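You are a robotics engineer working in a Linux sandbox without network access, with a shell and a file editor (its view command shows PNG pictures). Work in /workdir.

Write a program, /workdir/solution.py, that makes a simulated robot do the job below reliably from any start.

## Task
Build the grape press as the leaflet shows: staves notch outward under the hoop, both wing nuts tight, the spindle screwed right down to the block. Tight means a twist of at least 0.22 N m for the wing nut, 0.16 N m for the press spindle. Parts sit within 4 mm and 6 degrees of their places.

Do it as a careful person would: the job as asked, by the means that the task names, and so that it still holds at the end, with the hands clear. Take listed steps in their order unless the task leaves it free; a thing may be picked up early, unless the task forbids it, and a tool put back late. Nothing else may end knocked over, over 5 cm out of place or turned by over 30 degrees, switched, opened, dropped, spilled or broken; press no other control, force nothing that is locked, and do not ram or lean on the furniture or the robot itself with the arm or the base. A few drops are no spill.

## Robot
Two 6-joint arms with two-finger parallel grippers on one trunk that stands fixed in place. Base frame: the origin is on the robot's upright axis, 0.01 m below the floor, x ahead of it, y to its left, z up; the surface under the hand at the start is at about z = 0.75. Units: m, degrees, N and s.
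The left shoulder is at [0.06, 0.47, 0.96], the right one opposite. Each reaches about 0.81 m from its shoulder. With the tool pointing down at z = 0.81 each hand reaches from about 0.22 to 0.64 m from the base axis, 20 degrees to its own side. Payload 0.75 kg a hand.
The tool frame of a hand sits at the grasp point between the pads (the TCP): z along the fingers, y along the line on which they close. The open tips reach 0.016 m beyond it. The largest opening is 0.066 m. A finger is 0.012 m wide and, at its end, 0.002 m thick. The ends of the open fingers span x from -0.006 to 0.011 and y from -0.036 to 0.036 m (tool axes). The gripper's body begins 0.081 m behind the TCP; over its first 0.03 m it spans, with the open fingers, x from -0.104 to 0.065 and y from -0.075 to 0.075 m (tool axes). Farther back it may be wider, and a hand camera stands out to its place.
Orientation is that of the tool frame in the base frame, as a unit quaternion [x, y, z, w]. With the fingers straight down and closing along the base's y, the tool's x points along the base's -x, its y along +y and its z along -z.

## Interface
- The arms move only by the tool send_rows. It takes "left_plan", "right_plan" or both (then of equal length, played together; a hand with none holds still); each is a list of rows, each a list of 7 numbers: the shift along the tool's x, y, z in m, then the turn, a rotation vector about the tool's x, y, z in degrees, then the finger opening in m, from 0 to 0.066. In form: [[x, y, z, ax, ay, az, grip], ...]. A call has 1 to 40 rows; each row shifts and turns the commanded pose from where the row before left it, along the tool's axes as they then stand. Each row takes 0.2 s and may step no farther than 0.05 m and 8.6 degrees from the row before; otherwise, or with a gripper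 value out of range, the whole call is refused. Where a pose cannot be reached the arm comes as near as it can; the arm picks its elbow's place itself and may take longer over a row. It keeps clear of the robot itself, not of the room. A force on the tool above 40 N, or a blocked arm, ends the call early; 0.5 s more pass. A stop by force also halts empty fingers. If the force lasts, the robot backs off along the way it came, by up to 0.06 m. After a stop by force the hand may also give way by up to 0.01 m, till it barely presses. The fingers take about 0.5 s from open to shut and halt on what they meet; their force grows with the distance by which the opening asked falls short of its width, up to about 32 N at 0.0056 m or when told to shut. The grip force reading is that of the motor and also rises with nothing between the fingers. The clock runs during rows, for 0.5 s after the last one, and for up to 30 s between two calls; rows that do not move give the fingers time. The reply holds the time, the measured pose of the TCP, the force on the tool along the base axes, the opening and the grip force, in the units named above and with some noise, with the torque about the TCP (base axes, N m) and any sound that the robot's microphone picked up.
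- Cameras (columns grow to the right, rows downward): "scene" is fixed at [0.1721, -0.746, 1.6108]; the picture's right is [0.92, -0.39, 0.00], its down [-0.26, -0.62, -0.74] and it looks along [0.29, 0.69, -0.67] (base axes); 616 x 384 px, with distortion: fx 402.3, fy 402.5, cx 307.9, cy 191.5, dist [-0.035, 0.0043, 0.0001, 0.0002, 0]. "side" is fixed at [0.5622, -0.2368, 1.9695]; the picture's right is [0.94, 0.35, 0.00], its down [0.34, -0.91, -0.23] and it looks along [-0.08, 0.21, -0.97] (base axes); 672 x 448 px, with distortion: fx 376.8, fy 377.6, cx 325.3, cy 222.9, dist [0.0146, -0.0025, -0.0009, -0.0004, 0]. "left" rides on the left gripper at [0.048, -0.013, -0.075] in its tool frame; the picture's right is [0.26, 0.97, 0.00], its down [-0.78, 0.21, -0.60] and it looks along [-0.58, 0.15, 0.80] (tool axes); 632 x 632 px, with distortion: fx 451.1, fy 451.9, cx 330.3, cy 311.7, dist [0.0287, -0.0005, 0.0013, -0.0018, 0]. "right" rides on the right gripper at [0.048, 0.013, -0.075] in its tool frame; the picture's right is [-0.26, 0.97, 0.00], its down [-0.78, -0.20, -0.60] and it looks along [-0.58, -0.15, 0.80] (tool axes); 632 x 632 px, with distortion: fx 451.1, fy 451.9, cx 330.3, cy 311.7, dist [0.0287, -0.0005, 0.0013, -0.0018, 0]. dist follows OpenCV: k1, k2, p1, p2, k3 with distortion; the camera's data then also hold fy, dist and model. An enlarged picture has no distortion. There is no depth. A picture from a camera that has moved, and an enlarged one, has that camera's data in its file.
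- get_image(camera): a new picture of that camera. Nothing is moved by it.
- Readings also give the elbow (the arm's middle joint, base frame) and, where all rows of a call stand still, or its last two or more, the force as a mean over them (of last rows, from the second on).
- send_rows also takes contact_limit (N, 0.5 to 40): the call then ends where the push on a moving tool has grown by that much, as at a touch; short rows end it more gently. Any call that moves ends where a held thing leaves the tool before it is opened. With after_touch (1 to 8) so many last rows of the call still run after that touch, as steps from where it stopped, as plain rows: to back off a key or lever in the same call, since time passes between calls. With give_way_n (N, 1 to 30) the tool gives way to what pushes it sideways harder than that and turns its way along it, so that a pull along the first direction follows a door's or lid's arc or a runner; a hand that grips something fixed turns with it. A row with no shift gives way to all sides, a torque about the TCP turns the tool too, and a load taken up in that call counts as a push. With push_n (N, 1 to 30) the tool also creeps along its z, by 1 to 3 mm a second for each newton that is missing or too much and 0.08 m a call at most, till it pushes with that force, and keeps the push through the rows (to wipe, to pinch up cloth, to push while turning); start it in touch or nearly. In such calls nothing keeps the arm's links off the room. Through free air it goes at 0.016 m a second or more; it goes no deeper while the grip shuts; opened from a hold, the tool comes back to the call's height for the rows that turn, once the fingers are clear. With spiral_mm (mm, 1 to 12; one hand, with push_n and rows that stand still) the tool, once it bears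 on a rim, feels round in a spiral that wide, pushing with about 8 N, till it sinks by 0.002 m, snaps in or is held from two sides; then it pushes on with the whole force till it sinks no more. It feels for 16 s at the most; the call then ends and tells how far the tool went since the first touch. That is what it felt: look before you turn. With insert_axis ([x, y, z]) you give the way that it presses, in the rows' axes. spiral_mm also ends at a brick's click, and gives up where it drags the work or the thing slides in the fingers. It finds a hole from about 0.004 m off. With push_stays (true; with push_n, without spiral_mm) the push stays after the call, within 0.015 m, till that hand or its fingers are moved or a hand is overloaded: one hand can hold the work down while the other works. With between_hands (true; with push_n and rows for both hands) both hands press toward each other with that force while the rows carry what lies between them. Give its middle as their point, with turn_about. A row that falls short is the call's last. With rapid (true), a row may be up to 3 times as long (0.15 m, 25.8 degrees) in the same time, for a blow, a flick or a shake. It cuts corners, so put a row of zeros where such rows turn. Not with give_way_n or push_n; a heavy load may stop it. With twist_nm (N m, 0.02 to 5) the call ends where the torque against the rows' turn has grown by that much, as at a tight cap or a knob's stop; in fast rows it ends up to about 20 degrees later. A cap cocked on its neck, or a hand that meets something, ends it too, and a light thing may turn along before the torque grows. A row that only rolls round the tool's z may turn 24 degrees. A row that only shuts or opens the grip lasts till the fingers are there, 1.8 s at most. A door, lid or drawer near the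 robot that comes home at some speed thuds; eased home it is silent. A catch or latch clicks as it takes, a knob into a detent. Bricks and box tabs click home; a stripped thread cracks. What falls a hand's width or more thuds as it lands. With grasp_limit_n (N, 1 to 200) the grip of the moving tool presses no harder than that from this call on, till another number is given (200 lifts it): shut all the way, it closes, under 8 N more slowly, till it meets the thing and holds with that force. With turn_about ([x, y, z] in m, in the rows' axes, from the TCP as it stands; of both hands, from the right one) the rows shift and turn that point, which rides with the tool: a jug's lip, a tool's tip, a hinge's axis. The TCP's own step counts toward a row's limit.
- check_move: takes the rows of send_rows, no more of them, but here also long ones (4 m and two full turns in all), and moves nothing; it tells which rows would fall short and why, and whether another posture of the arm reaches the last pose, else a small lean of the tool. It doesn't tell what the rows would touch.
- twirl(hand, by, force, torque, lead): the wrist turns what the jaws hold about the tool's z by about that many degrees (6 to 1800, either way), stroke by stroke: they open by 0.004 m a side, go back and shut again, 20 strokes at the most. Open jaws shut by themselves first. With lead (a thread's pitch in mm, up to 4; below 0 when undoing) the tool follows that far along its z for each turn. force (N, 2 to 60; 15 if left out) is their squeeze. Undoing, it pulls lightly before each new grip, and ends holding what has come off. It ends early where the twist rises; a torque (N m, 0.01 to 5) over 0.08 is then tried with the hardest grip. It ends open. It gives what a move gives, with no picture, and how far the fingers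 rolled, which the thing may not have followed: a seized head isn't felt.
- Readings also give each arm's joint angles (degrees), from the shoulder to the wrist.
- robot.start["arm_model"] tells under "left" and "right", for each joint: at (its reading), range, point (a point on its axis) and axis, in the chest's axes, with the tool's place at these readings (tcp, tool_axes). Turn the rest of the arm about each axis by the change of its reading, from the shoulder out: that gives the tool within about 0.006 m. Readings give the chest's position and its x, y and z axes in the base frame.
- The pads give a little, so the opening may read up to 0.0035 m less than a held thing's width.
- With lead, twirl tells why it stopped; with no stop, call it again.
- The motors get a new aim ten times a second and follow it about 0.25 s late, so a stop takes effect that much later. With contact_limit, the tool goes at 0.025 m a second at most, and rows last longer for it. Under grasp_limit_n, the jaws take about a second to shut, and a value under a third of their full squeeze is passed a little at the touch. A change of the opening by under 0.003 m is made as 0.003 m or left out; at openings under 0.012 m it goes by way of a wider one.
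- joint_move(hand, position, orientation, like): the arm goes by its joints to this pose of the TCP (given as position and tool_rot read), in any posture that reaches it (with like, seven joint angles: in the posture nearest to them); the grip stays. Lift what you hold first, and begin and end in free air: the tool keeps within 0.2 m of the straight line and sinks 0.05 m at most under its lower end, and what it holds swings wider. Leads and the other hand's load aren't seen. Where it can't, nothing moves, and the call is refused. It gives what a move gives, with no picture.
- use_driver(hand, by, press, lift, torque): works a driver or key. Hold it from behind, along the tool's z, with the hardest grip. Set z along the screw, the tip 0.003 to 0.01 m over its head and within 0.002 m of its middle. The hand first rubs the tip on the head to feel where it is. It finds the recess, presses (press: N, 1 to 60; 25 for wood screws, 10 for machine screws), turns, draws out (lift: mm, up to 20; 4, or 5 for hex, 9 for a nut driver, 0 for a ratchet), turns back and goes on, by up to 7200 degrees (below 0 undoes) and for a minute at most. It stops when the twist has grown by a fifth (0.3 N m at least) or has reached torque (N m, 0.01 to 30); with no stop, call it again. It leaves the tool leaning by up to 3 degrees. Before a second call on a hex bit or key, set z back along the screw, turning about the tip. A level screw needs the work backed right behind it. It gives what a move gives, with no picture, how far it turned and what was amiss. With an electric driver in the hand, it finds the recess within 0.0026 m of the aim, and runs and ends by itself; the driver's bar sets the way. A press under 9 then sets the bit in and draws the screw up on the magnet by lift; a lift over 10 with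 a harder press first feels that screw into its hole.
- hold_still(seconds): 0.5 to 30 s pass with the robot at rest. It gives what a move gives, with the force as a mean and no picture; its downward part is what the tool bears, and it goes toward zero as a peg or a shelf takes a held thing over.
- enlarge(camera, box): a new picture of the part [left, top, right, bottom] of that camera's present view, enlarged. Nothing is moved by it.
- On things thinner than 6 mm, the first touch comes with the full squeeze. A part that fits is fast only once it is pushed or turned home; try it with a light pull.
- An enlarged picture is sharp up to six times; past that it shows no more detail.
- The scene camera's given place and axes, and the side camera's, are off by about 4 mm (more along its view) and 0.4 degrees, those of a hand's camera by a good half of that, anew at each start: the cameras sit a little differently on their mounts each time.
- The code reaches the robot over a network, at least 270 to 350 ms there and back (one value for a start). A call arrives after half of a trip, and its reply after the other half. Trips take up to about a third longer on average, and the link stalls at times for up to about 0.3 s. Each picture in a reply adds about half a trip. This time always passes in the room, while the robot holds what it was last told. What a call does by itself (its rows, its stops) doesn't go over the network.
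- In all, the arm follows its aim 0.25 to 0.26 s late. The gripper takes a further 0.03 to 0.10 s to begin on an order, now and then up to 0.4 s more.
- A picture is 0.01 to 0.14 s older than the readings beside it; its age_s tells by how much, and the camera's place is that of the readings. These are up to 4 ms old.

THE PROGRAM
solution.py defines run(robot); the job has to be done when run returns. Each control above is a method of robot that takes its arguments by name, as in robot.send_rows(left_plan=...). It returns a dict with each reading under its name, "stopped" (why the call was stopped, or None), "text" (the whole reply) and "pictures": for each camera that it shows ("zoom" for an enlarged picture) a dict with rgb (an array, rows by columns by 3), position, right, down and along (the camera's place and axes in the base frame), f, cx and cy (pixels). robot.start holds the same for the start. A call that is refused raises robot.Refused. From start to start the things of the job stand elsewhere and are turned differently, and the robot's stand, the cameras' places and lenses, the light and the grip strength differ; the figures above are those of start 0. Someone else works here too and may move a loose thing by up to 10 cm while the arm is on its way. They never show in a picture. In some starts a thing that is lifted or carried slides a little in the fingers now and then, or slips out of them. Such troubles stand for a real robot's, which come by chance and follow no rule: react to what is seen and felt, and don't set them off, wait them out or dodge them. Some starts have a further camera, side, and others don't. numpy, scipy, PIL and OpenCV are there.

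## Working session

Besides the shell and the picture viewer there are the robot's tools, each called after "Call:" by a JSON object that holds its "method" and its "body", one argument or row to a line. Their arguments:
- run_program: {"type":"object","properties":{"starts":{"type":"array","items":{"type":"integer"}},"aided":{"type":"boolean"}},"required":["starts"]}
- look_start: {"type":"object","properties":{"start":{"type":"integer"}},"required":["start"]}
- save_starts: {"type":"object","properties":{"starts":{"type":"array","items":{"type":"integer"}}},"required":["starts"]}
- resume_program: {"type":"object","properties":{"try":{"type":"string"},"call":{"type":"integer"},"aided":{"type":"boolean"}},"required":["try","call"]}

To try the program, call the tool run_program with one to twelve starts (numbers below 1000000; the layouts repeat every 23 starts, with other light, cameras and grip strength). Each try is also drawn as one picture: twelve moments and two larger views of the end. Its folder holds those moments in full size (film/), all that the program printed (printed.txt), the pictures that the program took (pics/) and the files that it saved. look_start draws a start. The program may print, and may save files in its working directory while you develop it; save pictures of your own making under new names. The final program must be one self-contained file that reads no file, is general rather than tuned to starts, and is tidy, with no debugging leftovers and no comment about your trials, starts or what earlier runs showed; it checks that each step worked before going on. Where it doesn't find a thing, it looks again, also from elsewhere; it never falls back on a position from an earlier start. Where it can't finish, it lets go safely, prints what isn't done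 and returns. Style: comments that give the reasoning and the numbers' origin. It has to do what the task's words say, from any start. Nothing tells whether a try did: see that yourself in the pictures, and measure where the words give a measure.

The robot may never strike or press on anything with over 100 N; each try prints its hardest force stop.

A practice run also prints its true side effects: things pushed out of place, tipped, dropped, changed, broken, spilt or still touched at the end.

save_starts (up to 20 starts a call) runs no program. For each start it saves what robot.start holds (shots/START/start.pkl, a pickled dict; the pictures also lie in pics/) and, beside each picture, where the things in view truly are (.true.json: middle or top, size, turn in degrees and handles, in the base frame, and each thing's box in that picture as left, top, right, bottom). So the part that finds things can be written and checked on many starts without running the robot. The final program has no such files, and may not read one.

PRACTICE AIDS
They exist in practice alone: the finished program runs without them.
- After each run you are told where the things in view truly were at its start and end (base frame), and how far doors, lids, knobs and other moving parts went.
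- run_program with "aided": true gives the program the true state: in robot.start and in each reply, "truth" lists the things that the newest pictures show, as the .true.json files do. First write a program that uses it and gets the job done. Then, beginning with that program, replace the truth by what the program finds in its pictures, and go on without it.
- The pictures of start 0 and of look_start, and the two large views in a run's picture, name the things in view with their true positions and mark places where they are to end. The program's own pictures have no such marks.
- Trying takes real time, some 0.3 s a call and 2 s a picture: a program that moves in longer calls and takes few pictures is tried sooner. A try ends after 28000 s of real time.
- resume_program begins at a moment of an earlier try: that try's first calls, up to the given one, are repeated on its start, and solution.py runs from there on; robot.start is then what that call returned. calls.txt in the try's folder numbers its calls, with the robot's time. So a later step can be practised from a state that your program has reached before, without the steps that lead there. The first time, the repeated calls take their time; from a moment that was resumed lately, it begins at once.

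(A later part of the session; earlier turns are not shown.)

```bash
cd /workdir; cat src/p1_shapes.py; cat dev/off.py
```

```text
"""Build the grape press with two soft, roughly calibrated arms.

The plan follows the leaflet: plate, eight staves, hoop, block, beam, wing nuts, spindle.

* Every thing has a mesh, and is found by laying the mesh's outline on the edges in pictures.
* The press base is screwed down, so it serves as the calibration target: pictures of it tell
  how far each arm and camera truly is from its readings.
* Grasps are chosen so that both ends of a carry are in reach and clear of everything else.
  Where no such grasp exists, the part is set down on a free spot and taken anew.
* The press stands too far off for an upright tool, so threads are turned by swinging the
  leaning hand round the thread's axis, stroke by stroke.

Lengths are in mm and angles in degrees; only calls to the robot use metres. A pose is a 4 x 4
matrix. The sizes of the parts come from fitting these meshes to close pictures of them.
"""
import functools
import itertools
from collections import namedtuple

import cv2
import numpy as np
from numpy.linalg import inv, norm
from scipy.spatial.transform import Rotation

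X, Y, Z = np.eye(3)
ORIGIN = np.zeros(3)


class Trouble(Exception):
    """A step did not work; the text says which."""


class Lost(Trouble):
    """A thing is not where it was, or has slipped out of the fingers."""

    def __init__(self, thing):
        super().__init__(f'the {thing.kind.name} keeps getting lost')
        self.thing = thing


# ---------------------------------------------------------------------------------------------
# Poses. All helpers also take stacks of vectors or poses.
# ---------------------------------------------------------------------------------------------

def shift(by):
    by = np.asarray(by, float)
    pose = np.zeros(by.shape[:-1] + (4, 4)) + np.eye(4)
    pose[..., :3, 3] = by
    return pose


def turn(by, about=ORIGIN):
    """The pose that turns by a rotation vector about a point."""
    by = np.asarray(by, float)
    rot = Rotation.from_rotvec(by.reshape(-1, 3), degrees=True).as_matrix().reshape(by.shape + (3,))
    pose = shift(about - rot @ about)
    pose[..., :3, :3] = rot
    return pose


def yaw(angle, about=ORIGIN):
    return turn(np.multiply.outer(angle, Z), about)


def twist(six):
    """The pose for three shifts and a rotation vector."""
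    return shift(six[..., :3]) @ turn(six[..., 3:])


def untwist(pose):
    rot = Rotation.from_matrix(pose[..., :3, :3]).as_rotvec(degrees=True)
    return np.concatenate([pose[..., :3, 3], rot], -1)


def above(pose, height):
    return shift(height * Z) @ pose


def place_of(pose):
    return pose[..., :3, 3]


def apply(pose, points):
    points = np.asarray(points)
    offset = place_of(pose) if points.ndim == 1 else place_of(pose)[..., None, :]
    return points @ np.swapaxes(pose[..., :3, :3], -1, -2) + offset


def heading(vector):
    return np.degrees(np.arctan2(vector[..., 1], vector[..., 0]))


def lean(pose):
    """The angle between a pose's z and the vertical."""
    return np.degrees(np.arccos(np.clip(pose[..., 2, 2], -1, 1)))


def grid(*values):
    """All combinations of some values, as one flat array for each."""
    return [column.ravel() for column in np.meshgrid(*values)]


def wrap(angle, period=360):
    return (angle + period / 2) % period - period / 2


# ---------------------------------------------------------------------------------------------
# Meshes (for seeing) and solids (for keeping clear)
# ---------------------------------------------------------------------------------------------

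def lathe(profile, at=(0, 0), n=24):
    """A loft (a stack of rings of points) from (radius, height) pairs."""
    a = np.arange(n) * 2 * np.pi / n
    grow = 1 + (np.pi / n) ** 2 / 3  # gives the polygon the circle's mean radius
    return np.array([np.c_[at[0] + grow * r * np.cos(a), at[1] + grow * r * np.sin(a), np.full(n, z)]
                     for r, z in profile])


def prism(corners, z0, z1):
    corners = np.array(corners, float)
    middle = 0 * corners + corners.mean(0)
    return np.array([np.c_[ring, np.full(len(ring), z)]
                     for ring, z in ((middle, z0), (corners, z0), (corners, z1), (middle, z1))])


def slab(corners, half_width):
    """A prism along y, from corners in x and z."""
    return prism(corners, -half_width, half_width)[..., [0, 2, 1]] * [1, -1, 1]


def cuboid(x0, x1, y0, y1, z0, z1):
    return prism([(x0, y0), (x1, y0), (x1, y1), (x0, y1)], z0, z1)


class Mesh:
    """Quads with their normals, and edges as (end, end, normal of one face, of the other)."""

    def __init__(self, lofts):
        quads, normals, edges = [], [], []
        for loft in lofts:
            beside = np.roll(loft, -1, 1)
            quad = np.stack([loft[:-1], beside[:-1], beside[1:], loft[1:]], 2)
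            normal = np.cross(quad[:, :, 2] - quad[:, :, 0], quad[:, :, 3] - quad[:, :, 1])
            normal = np.where(normal.any(2, keepdims=True), normal, np.roll(normal, 1, 0))  # no area, no bend
            normal /= norm(normal, axis=2, keepdims=True) + 1e-12
            quads.append(quad.reshape(-1, 4, 3))
            normals.append(normal.reshape(-1, 3))
            edges.append(np.stack([loft[1:-1], beside[1:-1], normal[:-1], normal[1:]], 2))
            edges.append(np.stack([beside[:-1], beside[1:], normal, np.roll(normal, -1, 1)], 2))
        self.quads, self.normals = np.concatenate(quads), np.concatenate(normals)
        self.edges = np.concatenate([edge.reshape(-1, 4, 3) for edge in edges])
        self.sharp = (self.edges[:, 2] * self.edges[:, 3]).sum(1) < 0.72  # bent by more than 44 degrees
        self.corners = np.unique(self.quads.reshape(-1, 3).round(2), axis=0)
        self.half = np.ptp(self.corners, axis=0) / 2
        self.middle = self.corners.min(0) + self.half
        self.radius = norm(self.corners - self.middle, axis=1).max()

    @functools.cache
    def dots(self, spacing):
        """Points all over the surface: of each cell of a grid, the outermost."""
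        dots = []
        for a, b, c, d in self.quads:
            s = np.linspace(0, 1, int(2 * max(norm(b - a), norm(c - d)) / spacing) + 2)[:, None, None]
            t = np.linspace(0, 1, int(2 * max(norm(d - a), norm(c - b)) / spacing) + 2)[:, None]
            dots.append(((a + s * (b - a)) * (1 - t) + (d + s * (c - d)) * t).reshape(-1, 3))
        dots = np.concatenate(dots)
        dots = dots[np.argsort(-norm(dots - self.middle, axis=1))]
        return dots[np.unique(np.round(dots / spacing).astype(int), axis=0, return_index=True)[1]]


def box(x0, x1, y0, y1, z0, z1):
    return 'box', np.float32([x0, y0, z0]), np.float32([x1, y1, z1]), None


def tube(r0, r1, z0, z1, y=0):
    """A tube along z; with r0 = 0, a cylinder."""
    return 'tube', np.float32([r0 or -r1, z0]), np.float32([r1, z1]), y


def distance(solid, x, y, z):
    """How far points are from a solid; below 0 inside it."""
    form, low, high, axis_y = solid
    coords = (x, y, z) if form == 'box' else (np.sqrt(x * x + (y - axis_y) ** 2), z)
    beyond = [np.maximum(a - c, c - b) for a, b, c in zip(low, high, coords)]
    return np.sqrt(sum(np.maximum(b, 0) ** 2 for b in beyond)) + np.minimum(np.max(beyond, 0), 0)


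# ---------------------------------------------------------------------------------------------
# The things. Each has its origin under its middle when it stands as in the finished press.
# ---------------------------------------------------------------------------------------------

# Heights above the table, in the press; its x points away from the spout, the posts lie on y.
BOARD_TOP, POCKET_FLOOR, TRAY_TOP, COLLAR_TOP, STUD_TOP = 29.2, 36, 53.6, 165.3, 192.4
POST_Y, STAVE_RADIUS = 105, 54.8
# Heights in the parts.
PLATE_THICK, PLATE_HIGH, STAVE_STEP, STAVE_HIGH, BLOCK_HIGH = 11.8, 41, 81, 95, 85.2
BEAM_THICK, BOSS_TOP, KNOB_FOOT, KNOB_TOP = 16, 22, 70.8, 82.9
NUT_LEAD_IN, SPINDLE_LEAD_IN = 2, 26  # so far they slide on before the thread takes
RACK_HIGH, HOLDER_HIGH, LEAFLET_HIGH = 18, 28.4, 268


def base_mesh():
    lofts = [cuboid(-85, 85, -130, 130, 1, BOARD_TOP), cuboid(-104.7, -80, -11, 11, BOARD_TOP, POCKET_FLOOR),
             lathe([(0, BOARD_TOP), (82, BOARD_TOP), (82, 45.8), (77.5, 45.8), (77.5, POCKET_FLOOR),
                    (67.9, POCKET_FLOOR), (67.9, TRAY_TOP), (62.1, TRAY_TOP), (62.1, POCKET_FLOOR),
                    (0, POCKET_FLOOR)], n=48)]
    # The pockets lie between a ring and an octagon, parted by wedges.
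    corners = yaw(22.5 + 45 * np.arange(8))
    lofts.append(prism(apply(corners, 51.3 * X)[:, :2], POCKET_FLOOR, TRAY_TOP))
    wedge = prism([(50.4, -1.46), (61.9, -6.33), (61.9, 6.33), (50.4, 1.46)], POCKET_FLOOR, TRAY_TOP)
    lofts += [wedge @ corner[:3, :3].T for corner in corners]
    for side in (-1, 1):
        lofts.append(lathe([(0, BOARD_TOP), (13, BOARD_TOP), (13, 36), (8, 36), (8, 161.5), (11.1, 161.5),
                            (11.1, COLLAR_TOP), (4.75, COLLAR_TOP), (4.75, STUD_TOP - 1),
                            (3.85, STUD_TOP), (0, STUD_TOP)], (0, side * POST_Y)))
        lofts.append(cuboid(-104.7, -80, side * 12.5 - 1.5, side * 12.5 + 1.5, BOARD_TOP, 41))
    return Mesh(lofts)


def stave_mesh():
    """Flat towards -x; rounded and notched at the top towards +x, which is to face outward."""
    def section(apex, radius):
        arc = [(apex - radius + np.sqrt(radius ** 2 - y ** 2), y) for y in np.linspace(-17.1, 17.1, 9)]
        return [(-7, 17.1), (-7, -17.1)] + arc
    return Mesh([np.concatenate([prism(section(7, 57), 1, STAVE_STEP)[:3],
                                 prism(section(1.15, 55), STAVE_STEP, STAVE_HIGH)[1:]])])


def hoop_mesh():
    wall = [(58.4, 0), (62.5, 0), (62.5, 14), (58.4, 14)]
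    return Mesh([lathe(wall + wall[:2], n=48),
                 cuboid(62, 82.5, -3.9, 3.9, 0, 14), cuboid(-82.5, -62, -3.9, 3.9, 0, 14)])


def beam_mesh():
    boss = [(0, BEAM_THICK), (16, BEAM_THICK), (16, BOSS_TOP), (8.8, BOSS_TOP), (7.4, 20), (7.4, BEAM_THICK)]
    hole = [(5.7, BEAM_THICK + 0.05), (5.6, BEAM_THICK + 0.05), (5.6, 0)]
    return Mesh([cuboid(-18, 18, -125, 125, 0, BEAM_THICK), lathe(boss),
                 lathe(hole, (0, POST_Y)), lathe(hole, (0, -POST_Y))])


def nut_mesh():
    wing = slab([(8.7, 3.6), (19.9, 10.4), (20.5, 11.4), (20.6, 22.4), (13.8, 22.5), (7.5, 12.4)], 2.2)
    return Mesh([lathe([(5.1, 0), (10.5, 0), (9, 12.7), (5.1, 12.7), (5.1, 0)]), wing, wing * [-1, -1, 1]])


def spindle_mesh():
    knob = lathe([(0, 68), (26.7, KNOB_FOOT), (26.7, KNOB_TOP), (0, 85.6)], n=48)
    knob[..., :2] *= (1 - 0.068 * (1 - np.cos(np.arange(48) * np.pi / 4)))[:, None]  # six lobes
    ridges = [(r, z + dz) for z in np.arange(7.4, 60, 6) for r, dz in ((5.5, -2.3), (7, -0.8), (7, 0.8), (5.5, 2.3))]
    return Mesh([knob, lathe([(0, 0), (5.5, 0), *ridges, (5.5, 59.1), (7, 60.6), (7, 69)], n=12)])


def grounded(mesh, pose):
    """A pose shifted so that the mesh lies on the plane z = 0, over the origin."""
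    return shift(-np.r_[apply(pose, mesh.middle[2] * Z)[:2], apply(pose, mesh.corners)[:, 2].min()]) @ pose


class Kind:
    """What things of one kind share.

    period: the turn about z after which it looks the same (0 for round things).
    tint: weights for the logarithms of red, green and blue that give about 1 more on it than on the table.
    pinches: where it can be taken; things without any are fixed.
    tips: the turns from upright that give the ways it can lie on the table.
    twins: the turns after which it looks nearly the same.
    """

    def __init__(self, name, mesh, solids, period=360, tint=None, pinches=(), tips=(ORIGIN,), twins=(), kg=0.04):
        self.name, self.mesh, self.solids, self.period = name, mesh, solids, period
        self.tint, self.pinches, self.kg = tint, pinches, kg
        self.dots = mesh.dots(8 if pinches else 20)
        self.few_dots = self.dots[::len(self.dots) // 40 + 1]
        self.twins = turn([ORIGIN, *twins], mesh.middle)
        self.rests = np.array([grounded(mesh, tip) for tip in turn(tips)])

    def slants(self):
        """The further ways it can lie where something props it, with its corners 10 mm or 11 degrees apart in them."""
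        tips = (turn(np.outer(np.arange(0, 110, 2), Y))[:, None] @ yaw(np.arange(0, 360, 3))).reshape(-1, 4, 4)
        alike = (self.twins[:, None] @ yaw(np.arange(0, 360, self.period or 3))).reshape(-1, 4, 4)
        chosen, sizes = list(self.rests), self.mesh.half ** 2
        for pose in chosen:
            ups, others = tips[:, None, 2, :3], (pose @ alike)[:, 2, :3]
            apart = ((ups - others) ** 2).sum(2) * sizes.sum() - np.cross(ups, others) ** 2 @ sizes
            tips = tips[apart.min(1) > max(10, self.mesh.radius / 5) ** 2]
            if pose is chosen[-1] and len(tips):
                chosen.append(grounded(self.mesh, tips[0]))
        return chosen[len(self.rests):]


# The point between the fingertips, the line on which they close, the width there, how much less
# firm it is (as a cost for planning), and how far the fingertips go past the point.
Pinch = namedtuple('Pinch', 'point line width cost bite', defaults=(0, 0))


def across(height, width, angles, cost=0):
    """Pinches across the z axis."""
    return [Pinch(height * Z, apply(yaw(angle), X), width, cost) for angle in angles]


PALE, OCHRE, RED, GREY = (-2, 2, 2), (0, 7, -7), (3, -3, 0), (-3, -0.5, 3)
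BASE = Kind('press base', base_mesh(),
            [box(-85, 85, -130, 130, 0, BOARD_TOP), box(-105, -80, -14, 14, BOARD_TOP, 41),
             tube(0, 82, 0, POCKET_FLOOR), tube(0, 48, 0, TRAY_TOP), tube(62, 68, 0, TRAY_TOP), tube(77, 82, 0, 46)]
            + [tube(0, r, z0, z1, y) for y in (-POST_Y, POST_Y)
               for r, z0, z1 in ((8, 0, 162), (11, 161, COLLAR_TOP), (5, COLLAR_TOP, STUD_TOP))])
PLATE = Kind('pressing plate',
             Mesh([lathe([(0, 1.2), (45.3, 1.2), (45.3, PLATE_THICK), (12, PLATE_THICK), (12, 37.8),
                          (10.1, PLATE_HIGH), (0, PLATE_HIGH)], n=36)]),
             [tube(0, 45.3, 0, PLATE_THICK), tube(0, 12, 0, PLATE_HIGH)], 0, PALE,
             across(28, 24, range(0, 180, 15)))
STAVE = Kind('oak stave', stave_mesh(),
             [box(-7, 4.5, -17.1, 17.1, 0, STAVE_STEP), box(-7, 7, -10, 10, 0, STAVE_STEP),
              box(-7, 0.5, -17.1, 17.1, 0, STAVE_HIGH)], 360, OCHRE,
             [Pinch((-0.4, y, 73), X, 13.6) for y in (-9, 0, 9)] + [Pinch((-3, y, 88.5), X, 8) for y in (-6, 0, 6)]
             + [Pinch((x, 0, z), Y, 34.2, cost) for x, z, cost in ((-1.5, 74, 0), (2, 75, 1), (-4.3, 89, 0))]
             # From corner to corner, for pockets that no arm faces; and lower down, for a stave that has fallen.
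             + [Pinch((-1.3, 0, 71), apply(yaw(angle), Y), 36, 8, 7) for angle in (-19, 19)]
             + [Pinch((-1.5, y, z), line, width, 4) for z in (12, 45)
                for y, line, width in ((0, Y, 34.2), (-9, X, 13.6), (9, X, 13.6))],
             [ORIGIN, -90 * Y, 90 * Y, 90 * X, -90 * X], 180 * np.eye(3))
HOOP = Kind('iron hoop', hoop_mesh(),
            [tube(58.4, 62.5, 0, 14), box(62, 82.5, -3.9, 3.9, 0, 14), box(-82.5, -62, -3.9, 3.9, 0, 14)],
            180, GREY, [Pinch((side * x, 0, z), Y, 7.8, cost) for side in (-1, 1) for x, z, cost in ((73, 7, 0), (77, 9, 8))]
            + [Pinch(60.45 * way + 7 * Z, way, 4.1) for way in apply(yaw(np.arange(0, 360, 7.5)), X)], kg=0.2)
BLOCK = Kind('pressing block',
             Mesh([lathe([(0, 0), (22.8, 0), (22.8, 80.2), (21.1, 83.2), (14.1, 83.2), (14.1, BLOCK_HIGH),
                          (0, BLOCK_HIGH)], n=32)]),
             [tube(0, 22.8, 0, BLOCK_HIGH)], 0, OCHRE,
             across(68, 45.6, range(0, 180, 15)), [ORIGIN, 90 * X], [180 * X], 0.1)
BEAM = Kind('press beam', beam_mesh(),
            [box(-18, 18, -125, 125, 0, BEAM_THICK), tube(0, 16, 0, BOSS_TOP)], 180, RED,
            across(8, 36, [0]) + across(20.5, 32, range(15, 180, 15), 6), [ORIGIN, 90 * Y], kg=0.3)
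NUT = Kind('wing nut', nut_mesh(), [tube(0, 10, 0, 12.7), box(-20.6, 20.6, -2.2, 2.2, 8, 22.5)], 180, OCHRE,
           across(7, 19.4, [90]) + across(16, 41.2, [0], 12), [ORIGIN, 123 * X, 180 * X])
SPINDLE = Kind('press spindle', spindle_mesh(), [tube(0, 7, 0, 71), tube(0, 26.3, KNOB_FOOT, KNOB_TOP)], 60,
               GREY, across(77, 52.6, [0, 60, 120]) + across(58, 14, range(0, 180, 20)) + across(42, 14, range(0, 180, 20))
               + [Pinch(apply(yaw(angle), (17, 0, 77)), Z, 18) for angle in range(0, 360, 30)],
               [75 * X, ORIGIN, 180 * X], [15 * Z, 30 * Z, 45 * Z], 0.1)
RACK_BARS = (-65, -53), (-37, 37), (53, 65)
RACK = Kind('stave rack', Mesh([cuboid(*span, -125, 125, 1, RACK_HIGH) for span in RACK_BARS]),
            [box(*span, -125, 125, 0, RACK_HIGH) for span in RACK_BARS], 180, PALE)
HOLDER = Kind('spindle holder',
              Mesh([cuboid(-22, 22, -30, 30, 1, HOLDER_HIGH),
                    lathe([(7.3, HOLDER_HIGH + 0.05), (7.2, HOLDER_HIGH + 0.05), (7.2, 1)])]),
              [tube(7.3, 22, 0, HOLDER_HIGH)] + [box(-22, 22, y, y + 22, 0, HOLDER_HIGH) for y in (-30, 8)],
              180, PALE)
LEAFLET = Kind('leaflet', Mesh([slab([(0, 0), (3, 0), (151, LEAFLET_HIGH), (148, LEAFLET_HIGH)], 211)]),
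               [box(0.55 * z, 193, -211, 211, z, z + 27) for z in range(0, LEAFLET_HIGH, 27)])
# The robot's own platform, in the base frame, grown by the 13 mm that the cameras may misplace the table by.
STAND = Kind('platform', Mesh([cuboid(-220, 193, -613, 613, 700, 848)]), [box(-220, 193, -613, 613, 700, 848)])

# In the order of searching: what is easy to see comes first and then misleads no more.
STOCK = {RACK: 1, HOOP: 1, PLATE: 1, BEAM: 1, HOLDER: 1, BLOCK: 1, NUT: 2, SPINDLE: 1, STAVE: 8}


class Thing:
    def __init__(self, kind, pose, seat=None):
        self.kind, self.pose = kind, pose
        self.seat = seat  # its pose in the finished press, once it is there

    @property
    def rests(self):
        """Ways to rest that lead from its kind's first one to the one that it is nearest to."""
        alike = self.kind.rests[:, None] @ yaw(np.arange(0, 360, self.kind.period or 3))
        likeness = alike[..., 2, :3] @ self.pose[2, :3]
        return [alike[k, likeness[k].argmax()] for k in np.unique(np.minimum([0, 1, 9], likeness.max(1).argmax()))]

    @property
    def loose(self):
        """How much less sure its height and lean are than those of a thing that rests flat."""
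        return 1 if self.rests[-1][2, :3] @ self.pose[2, :3] > np.cos(np.radians(3)) else 8

    @property
    def body(self):
        return self.kind.mesh, self.pose

    @property
    def middle(self):
        return apply(self.pose, self.kind.mesh.middle)
"offline helpers"
import sys,pickle,glob,os,time,json
sys.path.insert(0,'/workdir/dev')
from core import *
import core
from mont import mont
np.set_printoptions(suppress=True,linewidth=200,precision=2)
def draw(v,bodies,others=(),k=1,col=(0,255,0),im=None):
    if im is None:
        im=v.rgb.copy();im[v.free==0,2]|=96;im=cv2.resize(im,None,fx=k,fy=k,interpolation=cv2.INTER_CUBIC)
    if len(bodies):
        p,n=v.outline(bodies,others,4/k)
        for u in (v.project(p)+.5)*k-.5: im[int(round(u[1])),int(round(u[0]))]=col
    return im
def load(run):
    "list of (call, kwargs, state, picture)"
    run='/workdir/runs/'+run
    L=pickle.load(open(run+'/log.pkl','rb'));fs=sorted((f for f in glob.glob(run+'/pics/*.png') if not os.path.basename(f).startswith('000')),key=lambda f:int(os.path.basename(f).split('_')[0]))
    P=[];last={}
    if L[0][2]['clock']>1: fs=fs[len(L[0][2]['pictures']):]
    for n,k,q,i in L:
        last.update(q)
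        for c,p in q.get('pictures',{}).items():
            if n=='start': continue
            p.update(file=fs[len(P)],cam=k['camera'],zoom=c=='zoom',state=dict(last),call=i);P.append(p)
    return L,P
def pic(p): return {**p,'rgb':cv2.imread(p['file'])[...,::-1].copy()}
class Fake:
    def __init__(s,start): s.start=start
    def get_image(s,camera): return {'pictures':{camera:pic(s.p)}}
def handview(arm,p):
    arm.robot=Fake(None);arm.robot.p=p;arm.read(p['state']);return arm.look()
class Run:
    "views of a run with the calibration of one of its checkpoints"
    def __init__(s,run,ck=None):
        s.L,s.P=load(run);cks=sorted(glob.glob(f'/workdir/runs/{run}/ck_*.pkl'),key=lambda f:int(f.split('_')[-1][:-4]))
        s.ck=pickle.load(open(cks[-1] if ck is None else f'/workdir/runs/{ck}.pkl' if isinstance(ck,str) else f'/workdir/runs/{run}/ck_{ck}.pkl','rb'))
        st=pickle.load(open('/workdir/shots/0/start.pkl','rb'));s.arms={h:Arm(Fake(st),h) for h in('left','right')}
        for a,x in zip(s.arms.values(),s.ck['arms']): a.faults=x['faults'];a.mount=x['mount'];a.sightings=x['sightings']
        s.base=s.ck['things'][0]['pose'];s.truth=s.L[0][2].get('truth')
    def view(s,call):
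        p=[p for p in s.P if p['call']==call][0]
        if p['cam'] in s.arms and not p['zoom']: return handview(s.arms[p['cam']],p)
        v=View(pic(p));v.pose=s.ck['job']['fixes'][p['cam']]@v.pose;return v
def show(ims,cols=3,w=640,out='/tmp/m.png'):
    ims=[cv2.resize(i,(w,int(i.shape[0]*w/i.shape[1])),interpolation=cv2.INTER_AREA) if i.shape[1]!=w else i for i in ims];rows=[]
    for k in range(0,len(ims),cols):
        r=ims[k:k+cols];h=max(i.shape[0] for i in r);row=np.zeros((h,w*cols,3),np.uint8)
        for j,i in enumerate(r): row[:i.shape[0],j*w:j*w+w]=i
        rows.append(row)
    cv2.imwrite(out,np.vstack(rows)[...,::-1])
def fitparams(make,p,views,reaches=(8,5,3,2,2),sd=None):
    "make(p,k) -> (bodies,others) for view k; Gauss-Newton on edges, by finite differences of nearest edge"
    p=np.array(p,float);p0=p.copy();sd=np.full(len(p),20.) if sd is None else np.array(sd,float)
    def ends(b): return np.concatenate([m.edges[:,:2]@q[:3,:3].T+q[:3,3] for m,q in b])
    for reach in reaches:
        Js=[];os_=[];cs=[]
        for k,v in enumerate(views):
            b,o=make(p,k);pts,n=v.outline(b,o,5)
            if not len(pts): continue
            off,c=v.match(pts,n,reach);E=ends(b);d=E[:,1]-E[:,0]
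            t=np.clip(((pts[:,None]-E[:,0])*d).sum(2)/((d*d).sum(1)+1e-9),0,1);e=norm(E[:,0]+t[...,None]*d-pts[:,None],axis=2).argmin(1);t=t[np.arange(len(e)),e][:,None]
            J=[]
            for i in range(len(p)):
                E2=ends(make(p+np.eye(len(p))[i]*.05,k)[0]);J.append(((v.project(E2[e,0]*(1-t)+E2[e,1]*t)-v.project(E[e,0]*(1-t)+E[e,1]*t))*n).sum(1)/.05)
            Js.append(np.array(J).T);os_.append(off);cs.append(c)
        J,off,c=map(np.concatenate,(Js,os_,cs));s=np.zeros(len(p))
        for _ in range(6):
            m=off-J@s;W=J.T*c/(1+(4*m/reach)**2);s=np.linalg.solve(W@J+np.diag(1/sd**2),W@off-(p-p0)/sd**2)
        p=p+s
    print('sup',np.mean(c*(abs(m)<1)).round(2),'p',p,'sd',np.sqrt(np.diag(inv(W@J+np.diag(1/sd**2)))));return p
KINDS={k.name:k for k in vars(core).values() if isinstance(k,Kind)}
def survey_of(run):
    V=[]
    for d in pickle.load(open(f'/workdir/runs/{run}/views.pkl','rb')):
        v=View.__new__(View);v.__dict__.update(d);v.open=v.telling=v.free;v.edges=None;v.maps={};v.image=np.log(cv2.GaussianBlur(np.float32(v.rgb),(0,0),.8)+60);V.append(v)
    r=Run(run);T=[Thing(k,shift([t['centre'][0]*1000,t['centre'][1]*1000,r.base[2,3]])@yaw(t['yaw']+(90 if k in(HOOP,BEAM) else 0))@k.rests[0]) for t in r.truth for k in [KINDS.get(t['name'])] if k and k.pinches]
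    for a in r.arms.values(): a.joints=PARKED+[0,1.,.2,0,0,0]
    for v in V[:-12]: v.blockers=r.arms['left'].bodies()+r.arms['right'].bodies()
    return V,r,T
def things_of(r): return [Thing(KINDS[t['kind']],t['pose'],t['seat']) for t in r.ck['things']]
def file_of(r,call): return [p['file'] for p in r.P if p['call']==call][0]
def job_of(r):
    j=Builder.__new__(Builder);j.arms=list(r.arms.values());T=things_of(r);j.scene=Scene(j.arms,T[0]);j.scene.things=T;j.__dict__.update(r.ck['job']);return j
def survey_job(run,call,r=None):
    "job and views of the survey that ended at a call"
    r=r or Run(run);d=pickle.load(open(f'/workdir/runs/{run}/sv_{call}.pkl','rb'));j=job_of(r)
    T=[Thing(KINDS[n],p,s) for n,p,s in d['things']];j.scene=Scene(j.arms,T[0]);j.scene.things=T;V=[]
    for x in d['views']:
        p=[p for p in r.P if p['call']==x['call']][0];v=View(pic(p));v.pose=x['pose'];v.free=v.open=v.telling=cv2.imdecode(x['free'],0);v.cam=p['cam'];v.call=x['call']
        if p['zoom']:
            for a in j.arms: a.read(p['state'])
            v.blockers+=j.arms[0].bodies()+j.arms[1].bodies()
        V.append(v)
    truth=[]
    for n,k,q,i in r.L:
        if d['views'][0]['call']<=i<=call:
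            for t in q.get('truth') or []:
                if not any(u['name']==t['name'] and norm(np.subtract(u['centre'],t['centre']))<.004 for u in truth): truth.append(t)
    return j,V,truth,d['points']
def unknown(j,truth):
    return [t for t in truth if t['name'] in KINDS and KINDS[t['name']].pinches and not any(h.kind.name==t['name'] and norm(h.middle-np.array(t['centre'])*1000)<22 for h in j.scene.things)]
```

```bash
cd /workdir; cat src/p3_arm.py
```

```text
# ---------------------------------------------------------------------------------------------
# The hand, in the tool frame: from the task's figures and the fingers' outline in its camera
# ---------------------------------------------------------------------------------------------

WIDE_OPEN = 66
STRADDLE, LET_GO = 14, 4  # how much wider than a thing the fingers open to take it, and to leave it
TIP = np.array([3, 0, 15])  # the fingers' inner faces lean by 6 degrees, so they pinch at their ends


def finger_loft(side, gap):
    root = [(-22.4, 5.7, -40), (15.9, 4.5, -25), (15.9, 21.1, -25), (-22.4, 27.1, -40)]
    end = [(-2, 0, 16.2), (8, 0, 16.6), (8, 1.7, 16.6), (-2, 1.7, 16.2)]
    loft = np.array([root, end, [np.mean(end, 0)] * 4])
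    return ((loft + gap / 2 * Y) * [1, side, 1])[:, ::side]


KNUCKLE = Mesh([slab([(-22.4, -40), (-27, -48), (-19, -75), (19, -75), (27, -48), (26, -42), (23, -34), (15.9, -27)],
                     11.25) + 15.75 * Y])
FINGER_DOTS = Mesh([finger_loft(1, 0)]).dots(3)
FINGER_DOTS = np.concatenate([FINGER_DOTS[FINGER_DOTS[:, 2] > 0], Mesh([finger_loft(1, 0)]).dots(7),
                              KNUCKLE.dots(12)])
# Rail, wrist, and a housing opposite the camera with its bracket.
PALM = [prism([(-17, -75), (17, -75), (31, -13), (31, 13), (17, 75), (-17, 75), (-34, 13), (-34, -13)], -100, -75),
        cuboid(-36, 30, -30, 30, -220, -100), cuboid(-112, -62, -23, 23, -140, -92), cuboid(-62, -35, -13, 13, -140, -105)]
LINK = Mesh([lathe([(0, -20), (32, -20), (32, 310), (0, 310)], n=8)])  # upper arm or forearm
FOREARM, FOREARM_RADIUS = np.outer(np.arange(0, 301, 15), Z), 38  # as thick as its motors


def finger_dots(gap):
    finger = FINGER_DOTS + min(gap, WIDE_OPEN) / 2 * Y
    return np.concatenate([finger, finger * [1, -1, 1]])


def aimed(point, way, tilt):
    """The tool with its fingertips at a point, leaning by tilt so that they point that way, camera below."""
    return shift(point) @ yaw(way) @ turn(np.multiply.outer(180 - tilt, Y)) @ shift(-TIP)


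# ---------------------------------------------------------------------------------------------
# An arm
# ---------------------------------------------------------------------------------------------

# From joint to joint with the arm straight up, as robot.start["arm_model"] has them.
LINKS = [(0, 0, 0), (0, 0, 0), (59.55, 0, 300), (0, 0, 200), (0, 0, 100), (0, 0, 199.7)]
# Waist, shoulder, elbow, forearm roll, wrist pitch, wrist roll. The elbow and the wrist keep
# off straight, where the robot's force reading and its own solving for the joints go wild.
LOWEST = np.array([-100, -65, 31, -150, 6, -168])
HIGHEST = np.array([100, 70, 160, 150, 104, 168])
PARKED = np.array([-25, -35, 105, 0, 80, 0])
PRESS_LEAD = 0.3  # degrees at the shoulder for a newton at the tool
STALL = 4.5  # the lead, in degrees, at which the shoulder's motor has no more to give
SAG = np.array([0, -1.2, -0.2, 0, -0.1, 0])  # the lead with which a stop leaves the joints
ROW_GRAIN = np.array([0.1] * 3 + [0.01] * 3)  # the robot rounds a row to this
# How far the readings may be off: the arm's stand (a twist), its joints, its camera's mount.
FAULT_SIZES = np.array([25, 25, 25, 1, 1, 1.5] + [1, 1, 1, 3, 3, 3] + [3, 3, 4, 0.3, 0.3, 0.3])


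class Arm:
    """Knows where its tool truly is at given joint readings, and brings the joints to given readings."""

    def __init__(self, robot, name):
        self.robot, self.name, self.side = robot, name, 1 if name == 'left' else -1
        self.shoulder = np.array([60, 470 * self.side, 960])
        self.faults = np.zeros(18)
        self.sightings = []  # (joints, camera pose, frame, weights) from pictures of the press
        self.drag = np.zeros((2, 6))  # what the joints lag beyond the figures in lead(), either way
        self.ways = np.zeros(6)  # which way each went last
        self.held, self.in_hand = None, None  # a thing, and its pose in the tool frame
        self.balks = []  # postures in which taking or placing has failed
        self.opening = WIDE_OPEN
        self.read(robot.start)
        self.command = self.nominal(self.joints)
        self.mount = inv(self.command) @ View(robot.start['pictures'][name]).pose
        self.palm = Mesh(PALM + [cuboid(31, 65, -11, 11, -94, -73) + self.mount[1, 3] * Y])  # with the camera
        self.palm_dots = np.concatenate([self.palm.dots(14), self.palm.corners])

    # Kinematics

    def hand(self, gap):
        """Dots all over the hand."""
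        return np.concatenate([finger_dots(gap), self.palm_dots])

    def lowest(self, tools):
        """For each tool pose, how low the hand comes behind the fingers."""
        return (tools[:, 2, :3] @ self.palm.corners.T).min(-1) + tools[:, 2, 3]

    def chain(self, joints):
        """The frames of the six joints, from the shoulder; the last is the tool."""
        roll, pose, frames = -self.side * Z, np.eye(4), []
        for link, axis, angle in zip(LINKS, (roll, Y, Y, roll, Y, roll), np.moveaxis(joints, -1, 0)):
            pose = pose @ shift(link) @ turn(np.multiply.outer(angle, axis))
            frames.append(pose)
        return np.array(frames)

    def nominal(self, joints):
        """The tool pose that the robot reads, and is to be told, at these joint readings."""
        return shift(self.shoulder) @ self.chain(joints)[-1]

    def frames(self, joints, faults=None):
        faults = self.faults if faults is None else faults
        return shift(self.shoulder) @ twist(faults[:6]) @ self.chain(joints + faults[6:12])

    @property
    def tool(self):
        return self.frames(self.joints)[-1]

    def camera(self, joints, faults=None):
        faults = self.faults if faults is None else faults
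        return self.frames(joints, faults)[-1] @ self.mount @ twist(faults[12:])

    def solve(self, tools):
        """The joint readings (elbow up, wrist bent down) for true tool poses; too far off gives a straight elbow."""
        tools = inv(shift(self.shoulder) @ twist(self.faults[:6])) @ tools
        wrist = apply(tools, np.negative(LINKS[5]))
        upper, fore, crook = norm(LINKS[2]), LINKS[3][2] + LINKS[4][2], np.arctan2(LINKS[2][0], LINKS[2][2])
        bend = np.arccos(np.clip(((wrist ** 2).sum(-1) - upper ** 2 - fore ** 2) / (2 * upper * fore), -1, 1))
        shoulder = np.degrees(np.arctan2(norm(wrist[..., :2], axis=-1), wrist[..., 2]) - crook
                              - np.arctan2(fore * np.sin(bend), upper + fore * np.cos(bend)))
        waist, elbow = heading(wrist), np.degrees(bend + crook)
        rest = turn(np.multiply.outer(-shoulder - elbow, Y)) @ yaw(-waist) @ tools
        joints = [-self.side * waist, shoulder, elbow, -self.side * heading(rest[..., :3, 2]), lean(rest),
                  -self.side * heading(rest[..., 2, :3] * [-1, 1, 1])]
        return np.stack(joints, -1) - self.faults[6:12]

    def line(self, start, end, step):
        """Joint readings along the straight way between two tool poses, the first left out."""
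        way = untwist(inv(start) @ end)
        count = int(max(norm(way[:3]), 4 * norm(way[3:])) / step) + 1
        return self.solve(start @ twist(np.linspace(0, 1, count + 1)[1:, None] * way))

    # Readings and calibration

    def read(self, reply):
        def get(what):
            return np.array(reply[f'{self.name}_{what}'], float)
        # The joints are read to 0.1 degrees, which is 1 mm at the tool; its place is read finer.
        joints = np.delete(get('joint angles'), 2)
        places = place_of(self.nominal(joints + np.vstack([np.zeros(6), 0.01 * np.eye(6)])))
        slopes = (places[1:] - places[0]) / 0.01
        self.joints = joints + slopes @ np.linalg.solve(slopes.T @ slopes + 10 * np.eye(3),
                                                        1000 * get('position') - places[0])
        self.gap, self.torque = 1000 * get('finger_gap'), get('torque')
        self.stopped = reply.get('stopped')

    def look(self):
        view = View(self.robot.get_image(camera=self.name)['pictures'][self.name])
        view.pose, view.joints = self.camera(self.joints), self.joints
        for side in (-1, 1):
            view.blot(apply(self.tool, finger_loft(side, self.gap).reshape(-1, 3)), 7)
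            view.blot(apply(self.tool, (KNUCKLE.corners + self.gap / 2 * Y) * [1, side, 1]), 7)
        return view

    def bodies(self):
        frames = self.frames(self.joints)
        fingers = Mesh([finger_loft(side, self.gap) for side in (-1, 1)])
        return [(LINK, frames[1]), (LINK, frames[2]), (self.palm, frames[5]), (fingers, frames[5]),
                (KNUCKLE, frames[5] @ shift(self.gap / 2 * Y)), (KNUCKLE, frames[5] @ shift(-(self.gap / 2 + 31.5) * Y))]

    def sight(self, view, fit, frame):
        """Note where a picture of the press shows the camera to be."""
        # No one picture counts for more than 0.3 mm and 0.07 degrees, which the readings are good for.
        spread = inv(fit.sureness + 1e-6 * np.eye(6)) + np.diag([0.3] * 3 + [0.07] * 3) ** 2
        self.sightings.append((view.joints, inv(fit.move) @ view.pose, frame, np.linalg.cholesky(inv(spread)).T))

    def calibrate(self):
        """Find the constant faults that best explain the sightings; gives how far each is then off, in spreads."""
        joints, cameras, frames, weights = map(np.array, zip(*self.sightings))

        def misses(faults):
            off = untwist(inv(frames) @ self.camera(joints, faults) @ inv(cameras) @ frames)
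            return (weights @ off[..., None])[..., 0]

        prior = np.diag(1 / FAULT_SIZES ** 2)
        for tolerance in (30, 10, 4, 4, 4):
            miss = misses(self.faults)
            slopes = np.array([(misses(self.faults + step) - miss).ravel() for step in 0.01 * np.eye(18)]) / 0.01
            weighted = slopes / np.repeat(1 + (norm(miss, axis=1) / tolerance) ** 2, 6)
            self.faults = self.faults + np.linalg.solve(weighted @ slopes.T + prior,
                                                        -prior @ self.faults - weighted @ miss.ravel())
        return norm(misses(self.faults), axis=1)

    # Moving

    def burden(self, joints, kg):
        """The lead that the shoulder needs to lift. It grows with how far out elbow, wrist and tool are."""
        _, upper, bend, roll, pitch, _ = np.radians(np.moveaxis(joints, -1, 0))
        fore = upper + bend
        elbow = LINKS[2][0] * np.cos(upper) + LINKS[2][2] * np.sin(upper)
        wrist = elbow + (LINKS[3][2] + LINKS[4][2]) * np.sin(fore)
        tool = wrist + LINKS[5][2] * (np.cos(pitch) * np.sin(fore) + np.sin(pitch) * np.cos(roll) * np.cos(fore))
        return (5.8 * wrist - 1.7 * elbow + (1 + 4.7 * kg) * tool) / 1000 - 0.37

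    def lead(self, burden, ways):
        """By how much the command must lead each joint to keep it moving that way (-1 to 1).

        The figures are the gaps between command and reading after slow moves through free air.
        """
        up = np.array([-0.13, -burden, -0.55, -0.06, -0.3, -0.03]) + self.drag[0]
        down = np.array([0.13, -burden / 7, -0.1, 0.06, -0.05, 0.03]) + self.drag[1]
        return (up + down) / 2 + (down - up) / 2 * ways

    def send(self, commands, opening=None, **limits):
        """Play rows through the given poses, as the robot reads them. False if the call was stopped."""
        self.opening = self.opening if opening is None else float(np.clip(opening, 0, WIDE_OPEN))
        rows = []
        for command in commands:
            way = untwist(inv(self.command) @ command)
            count = int(max(norm(way[:3]) / 49, norm(way[3:]) / 8.5)) + 1  # a row's limits
            for pose in self.command @ twist(np.linspace(0, 1, count + 1)[1:, None] * way):
                step = np.round(untwist(inv(self.command) @ pose) / ROW_GRAIN) * ROW_GRAIN
                self.command = self.command @ twist(step)
                rows.append([*(step[:3] / 1000).tolist(), *step[3:].tolist(), self.opening / 1000])
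        for first in range(0, len(rows), 40):
            self.read(self.robot.send_rows(**{f'{self.name}_plan': rows[first:first + 40]}, **limits))
            if self.stopped:
                self.command = self.nominal(self.joints + SAG)
            if self.held and self.gap < 0.6:
                lost, self.held = self.held, None
                lost.pose = self.tool @ self.in_hand
                raise Lost(lost)
            if self.stopped:
                return False
        return True

    def follow(self, path, opening=None, press=0, **limits):
        """Take the joints through a list of readings, leading each by its friction.

        press: newtons with which the shoulder is to bear down beyond that, where something holds it up.
        """
        # In a small move, a joint that stays keeps most of its lead: taking it back jolts the others.
        small = abs(path[-1] - self.joints).max() < 2
        commands, before, ways = [], self.joints, np.clip(self.ways, -0.7, 0.7) * small
        ways[1] = 1 if press else ways[1]
        for joints, burden in zip(path, self.burden(np.array(path), self.held.kind.kg if self.held else 0)):
            push = np.tanh((joints - before) / 0.08)
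            ways = ways * (1 - abs(push)) + push
            lead = self.lead(burden, ways) + [0, press * PRESS_LEAD, 0, 0, 0, 0]
            if not commands and len(path) > 1:  # take up the slack first, so that all joints start together
                commands.append(before + lead)
            # Near its stall the shoulder lifts only slowly, and sticks unless the elbow jiggles it.
            spare, rise = STALL - burden, max(before[1] - joints[1], 0)
            for step in np.linspace(before, joints, int(rise / max(0.4, 2 * spare - 0.5)) + 2)[1:]:
                jiggle = 0.4 * (-1) ** len(commands) if spare < 0.8 and rise > 0.4 else 0
                commands.append(step + lead + [0, 0, jiggle, 0, 0, 0])
            before = joints
        self.ways = ways
        # The still row at the end lets the arm come to rest before it is read.
        return self.send(self.nominal(np.array(commands + [before + lead])), opening, **limits)

    def travel(self, path, opening=None):
        """Follow a path through free air, and learn from where the joints end how much they lag."""
        arrived = self.follow(path, opening)
        if arrived:
            lag = (path[-1] - self.joints) / 2
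            # The shoulder's two ways lie far apart and are learnt one by one.
            share = np.ones((2, 6))
            share[:, 1] = self.ways[1] < -0.9, self.ways[1] > 0.9
            self.drag = np.clip(self.drag + share * lag, -1.3, 1)
        return arrived

    def error(self, tool, point):
        """What the tool lacks to a pose: the shift of a point of it, and the turn, in base axes."""
        return np.r_[apply(tool, point) - apply(self.tool, point), untwist(tool @ inv(self.tool))[3:]]

    def nudge(self, tool, point, slack):
        """Joint readings that put a point of the tool over its place, within slack in height and angle.

        Shoulder and elbow stick and jerk, so they are left alone where waist and wrist can do it.
        """
        slopes = np.array([self.error(pose, point) for pose in self.frames(self.joints + 0.1 * np.eye(6))[5]]) / 0.1
        weights, error = np.array([20, 20, 1 / slack[0]] + [1 / slack[1]] * 3), self.error(tool, point)
        for moving in ([0, 3, 4, 5], [0, 1, 3, 4, 5]):
            step = np.zeros(6)
            step[moving] = np.linalg.lstsq((slopes[moving] * weights).T, error * weights, rcond=None)[0]
            if norm((error - step @ slopes) * weights) < 1 and abs(step).max() < 3:
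                return self.joints + step
        return self.solve(tool)

    def settle(self, tool, point=TIP, within=(1, 2, 1)):
        """Nudge the tool to a pose till a point of it is within so much sideways, in height and in angle.

        Gives how far off that point stays.
        """
        misses = []
        for _ in range(8):
            error = self.error(tool, point)
            misses.append(norm(error * [1, 1, 1, 4, 4, 4]))
            blocked = len(misses) > 2 and misses[-1] > max(10, 0.7 * misses[-3])
            if blocked or np.less([norm(error[:2]), abs(error[2]), norm(error[3:])], within).all():
                break
            self.travel(self.line(self.tool, tool, 10) if misses[-1] > 10 else
                        [self.nudge(tool, point, 0.7 * np.array(within[1:]))])
        return norm(self.error(tool, point)[:3])

    def grip(self, opening, **limits):
        self.send([self.command] * 2, opening, **limits)

    def jump(self, joints):
        """Go by the joints, which also makes the commanded pose known."""
        self.command = self.nominal(joints)
        self.read(self.robot.joint_move(hand=self.name, position=(place_of(self.command) / 1000).tolist(),
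                                        orientation=Rotation.from_matrix(self.command[:3, :3]).as_quat().tolist(),
                                        like=np.insert(joints, 2, 0).tolist()))


def in_reach(joints, give=0):
    """give: by how much the limits may be passed; the wrist still keeps bent."""
    return ((joints > LOWEST - give) & (joints < HIGHEST + give / 2)).all(-1) & (joints[..., 4] > 3)


def sweep(stops, arm):
    """Joint readings from stop to stop, about a row apart, starting and ending gently."""
    fine = np.concatenate([np.linspace(a, b, 30) for a, b in zip(stops, stops[1:])])
    poses = arm.nominal(fine)
    steps = untwist(inv(poses[:-1]) @ poses[1:])
    rows = np.r_[0, np.cumsum(np.maximum(norm(steps[:, :3], axis=1) / 42, norm(steps[:, 3:], axis=1) / 8) + 1e-9)]
    count = int(rows[-1] + 2.4)
    pace = np.minimum(1, np.minimum(np.arange(count) + 1, count - np.arange(count)) / 2.5)
    marks = np.cumsum(pace) / pace.sum() * rows[-1]
    return np.array([np.interp(marks, rows, joint) for joint in fine.T]).T
```

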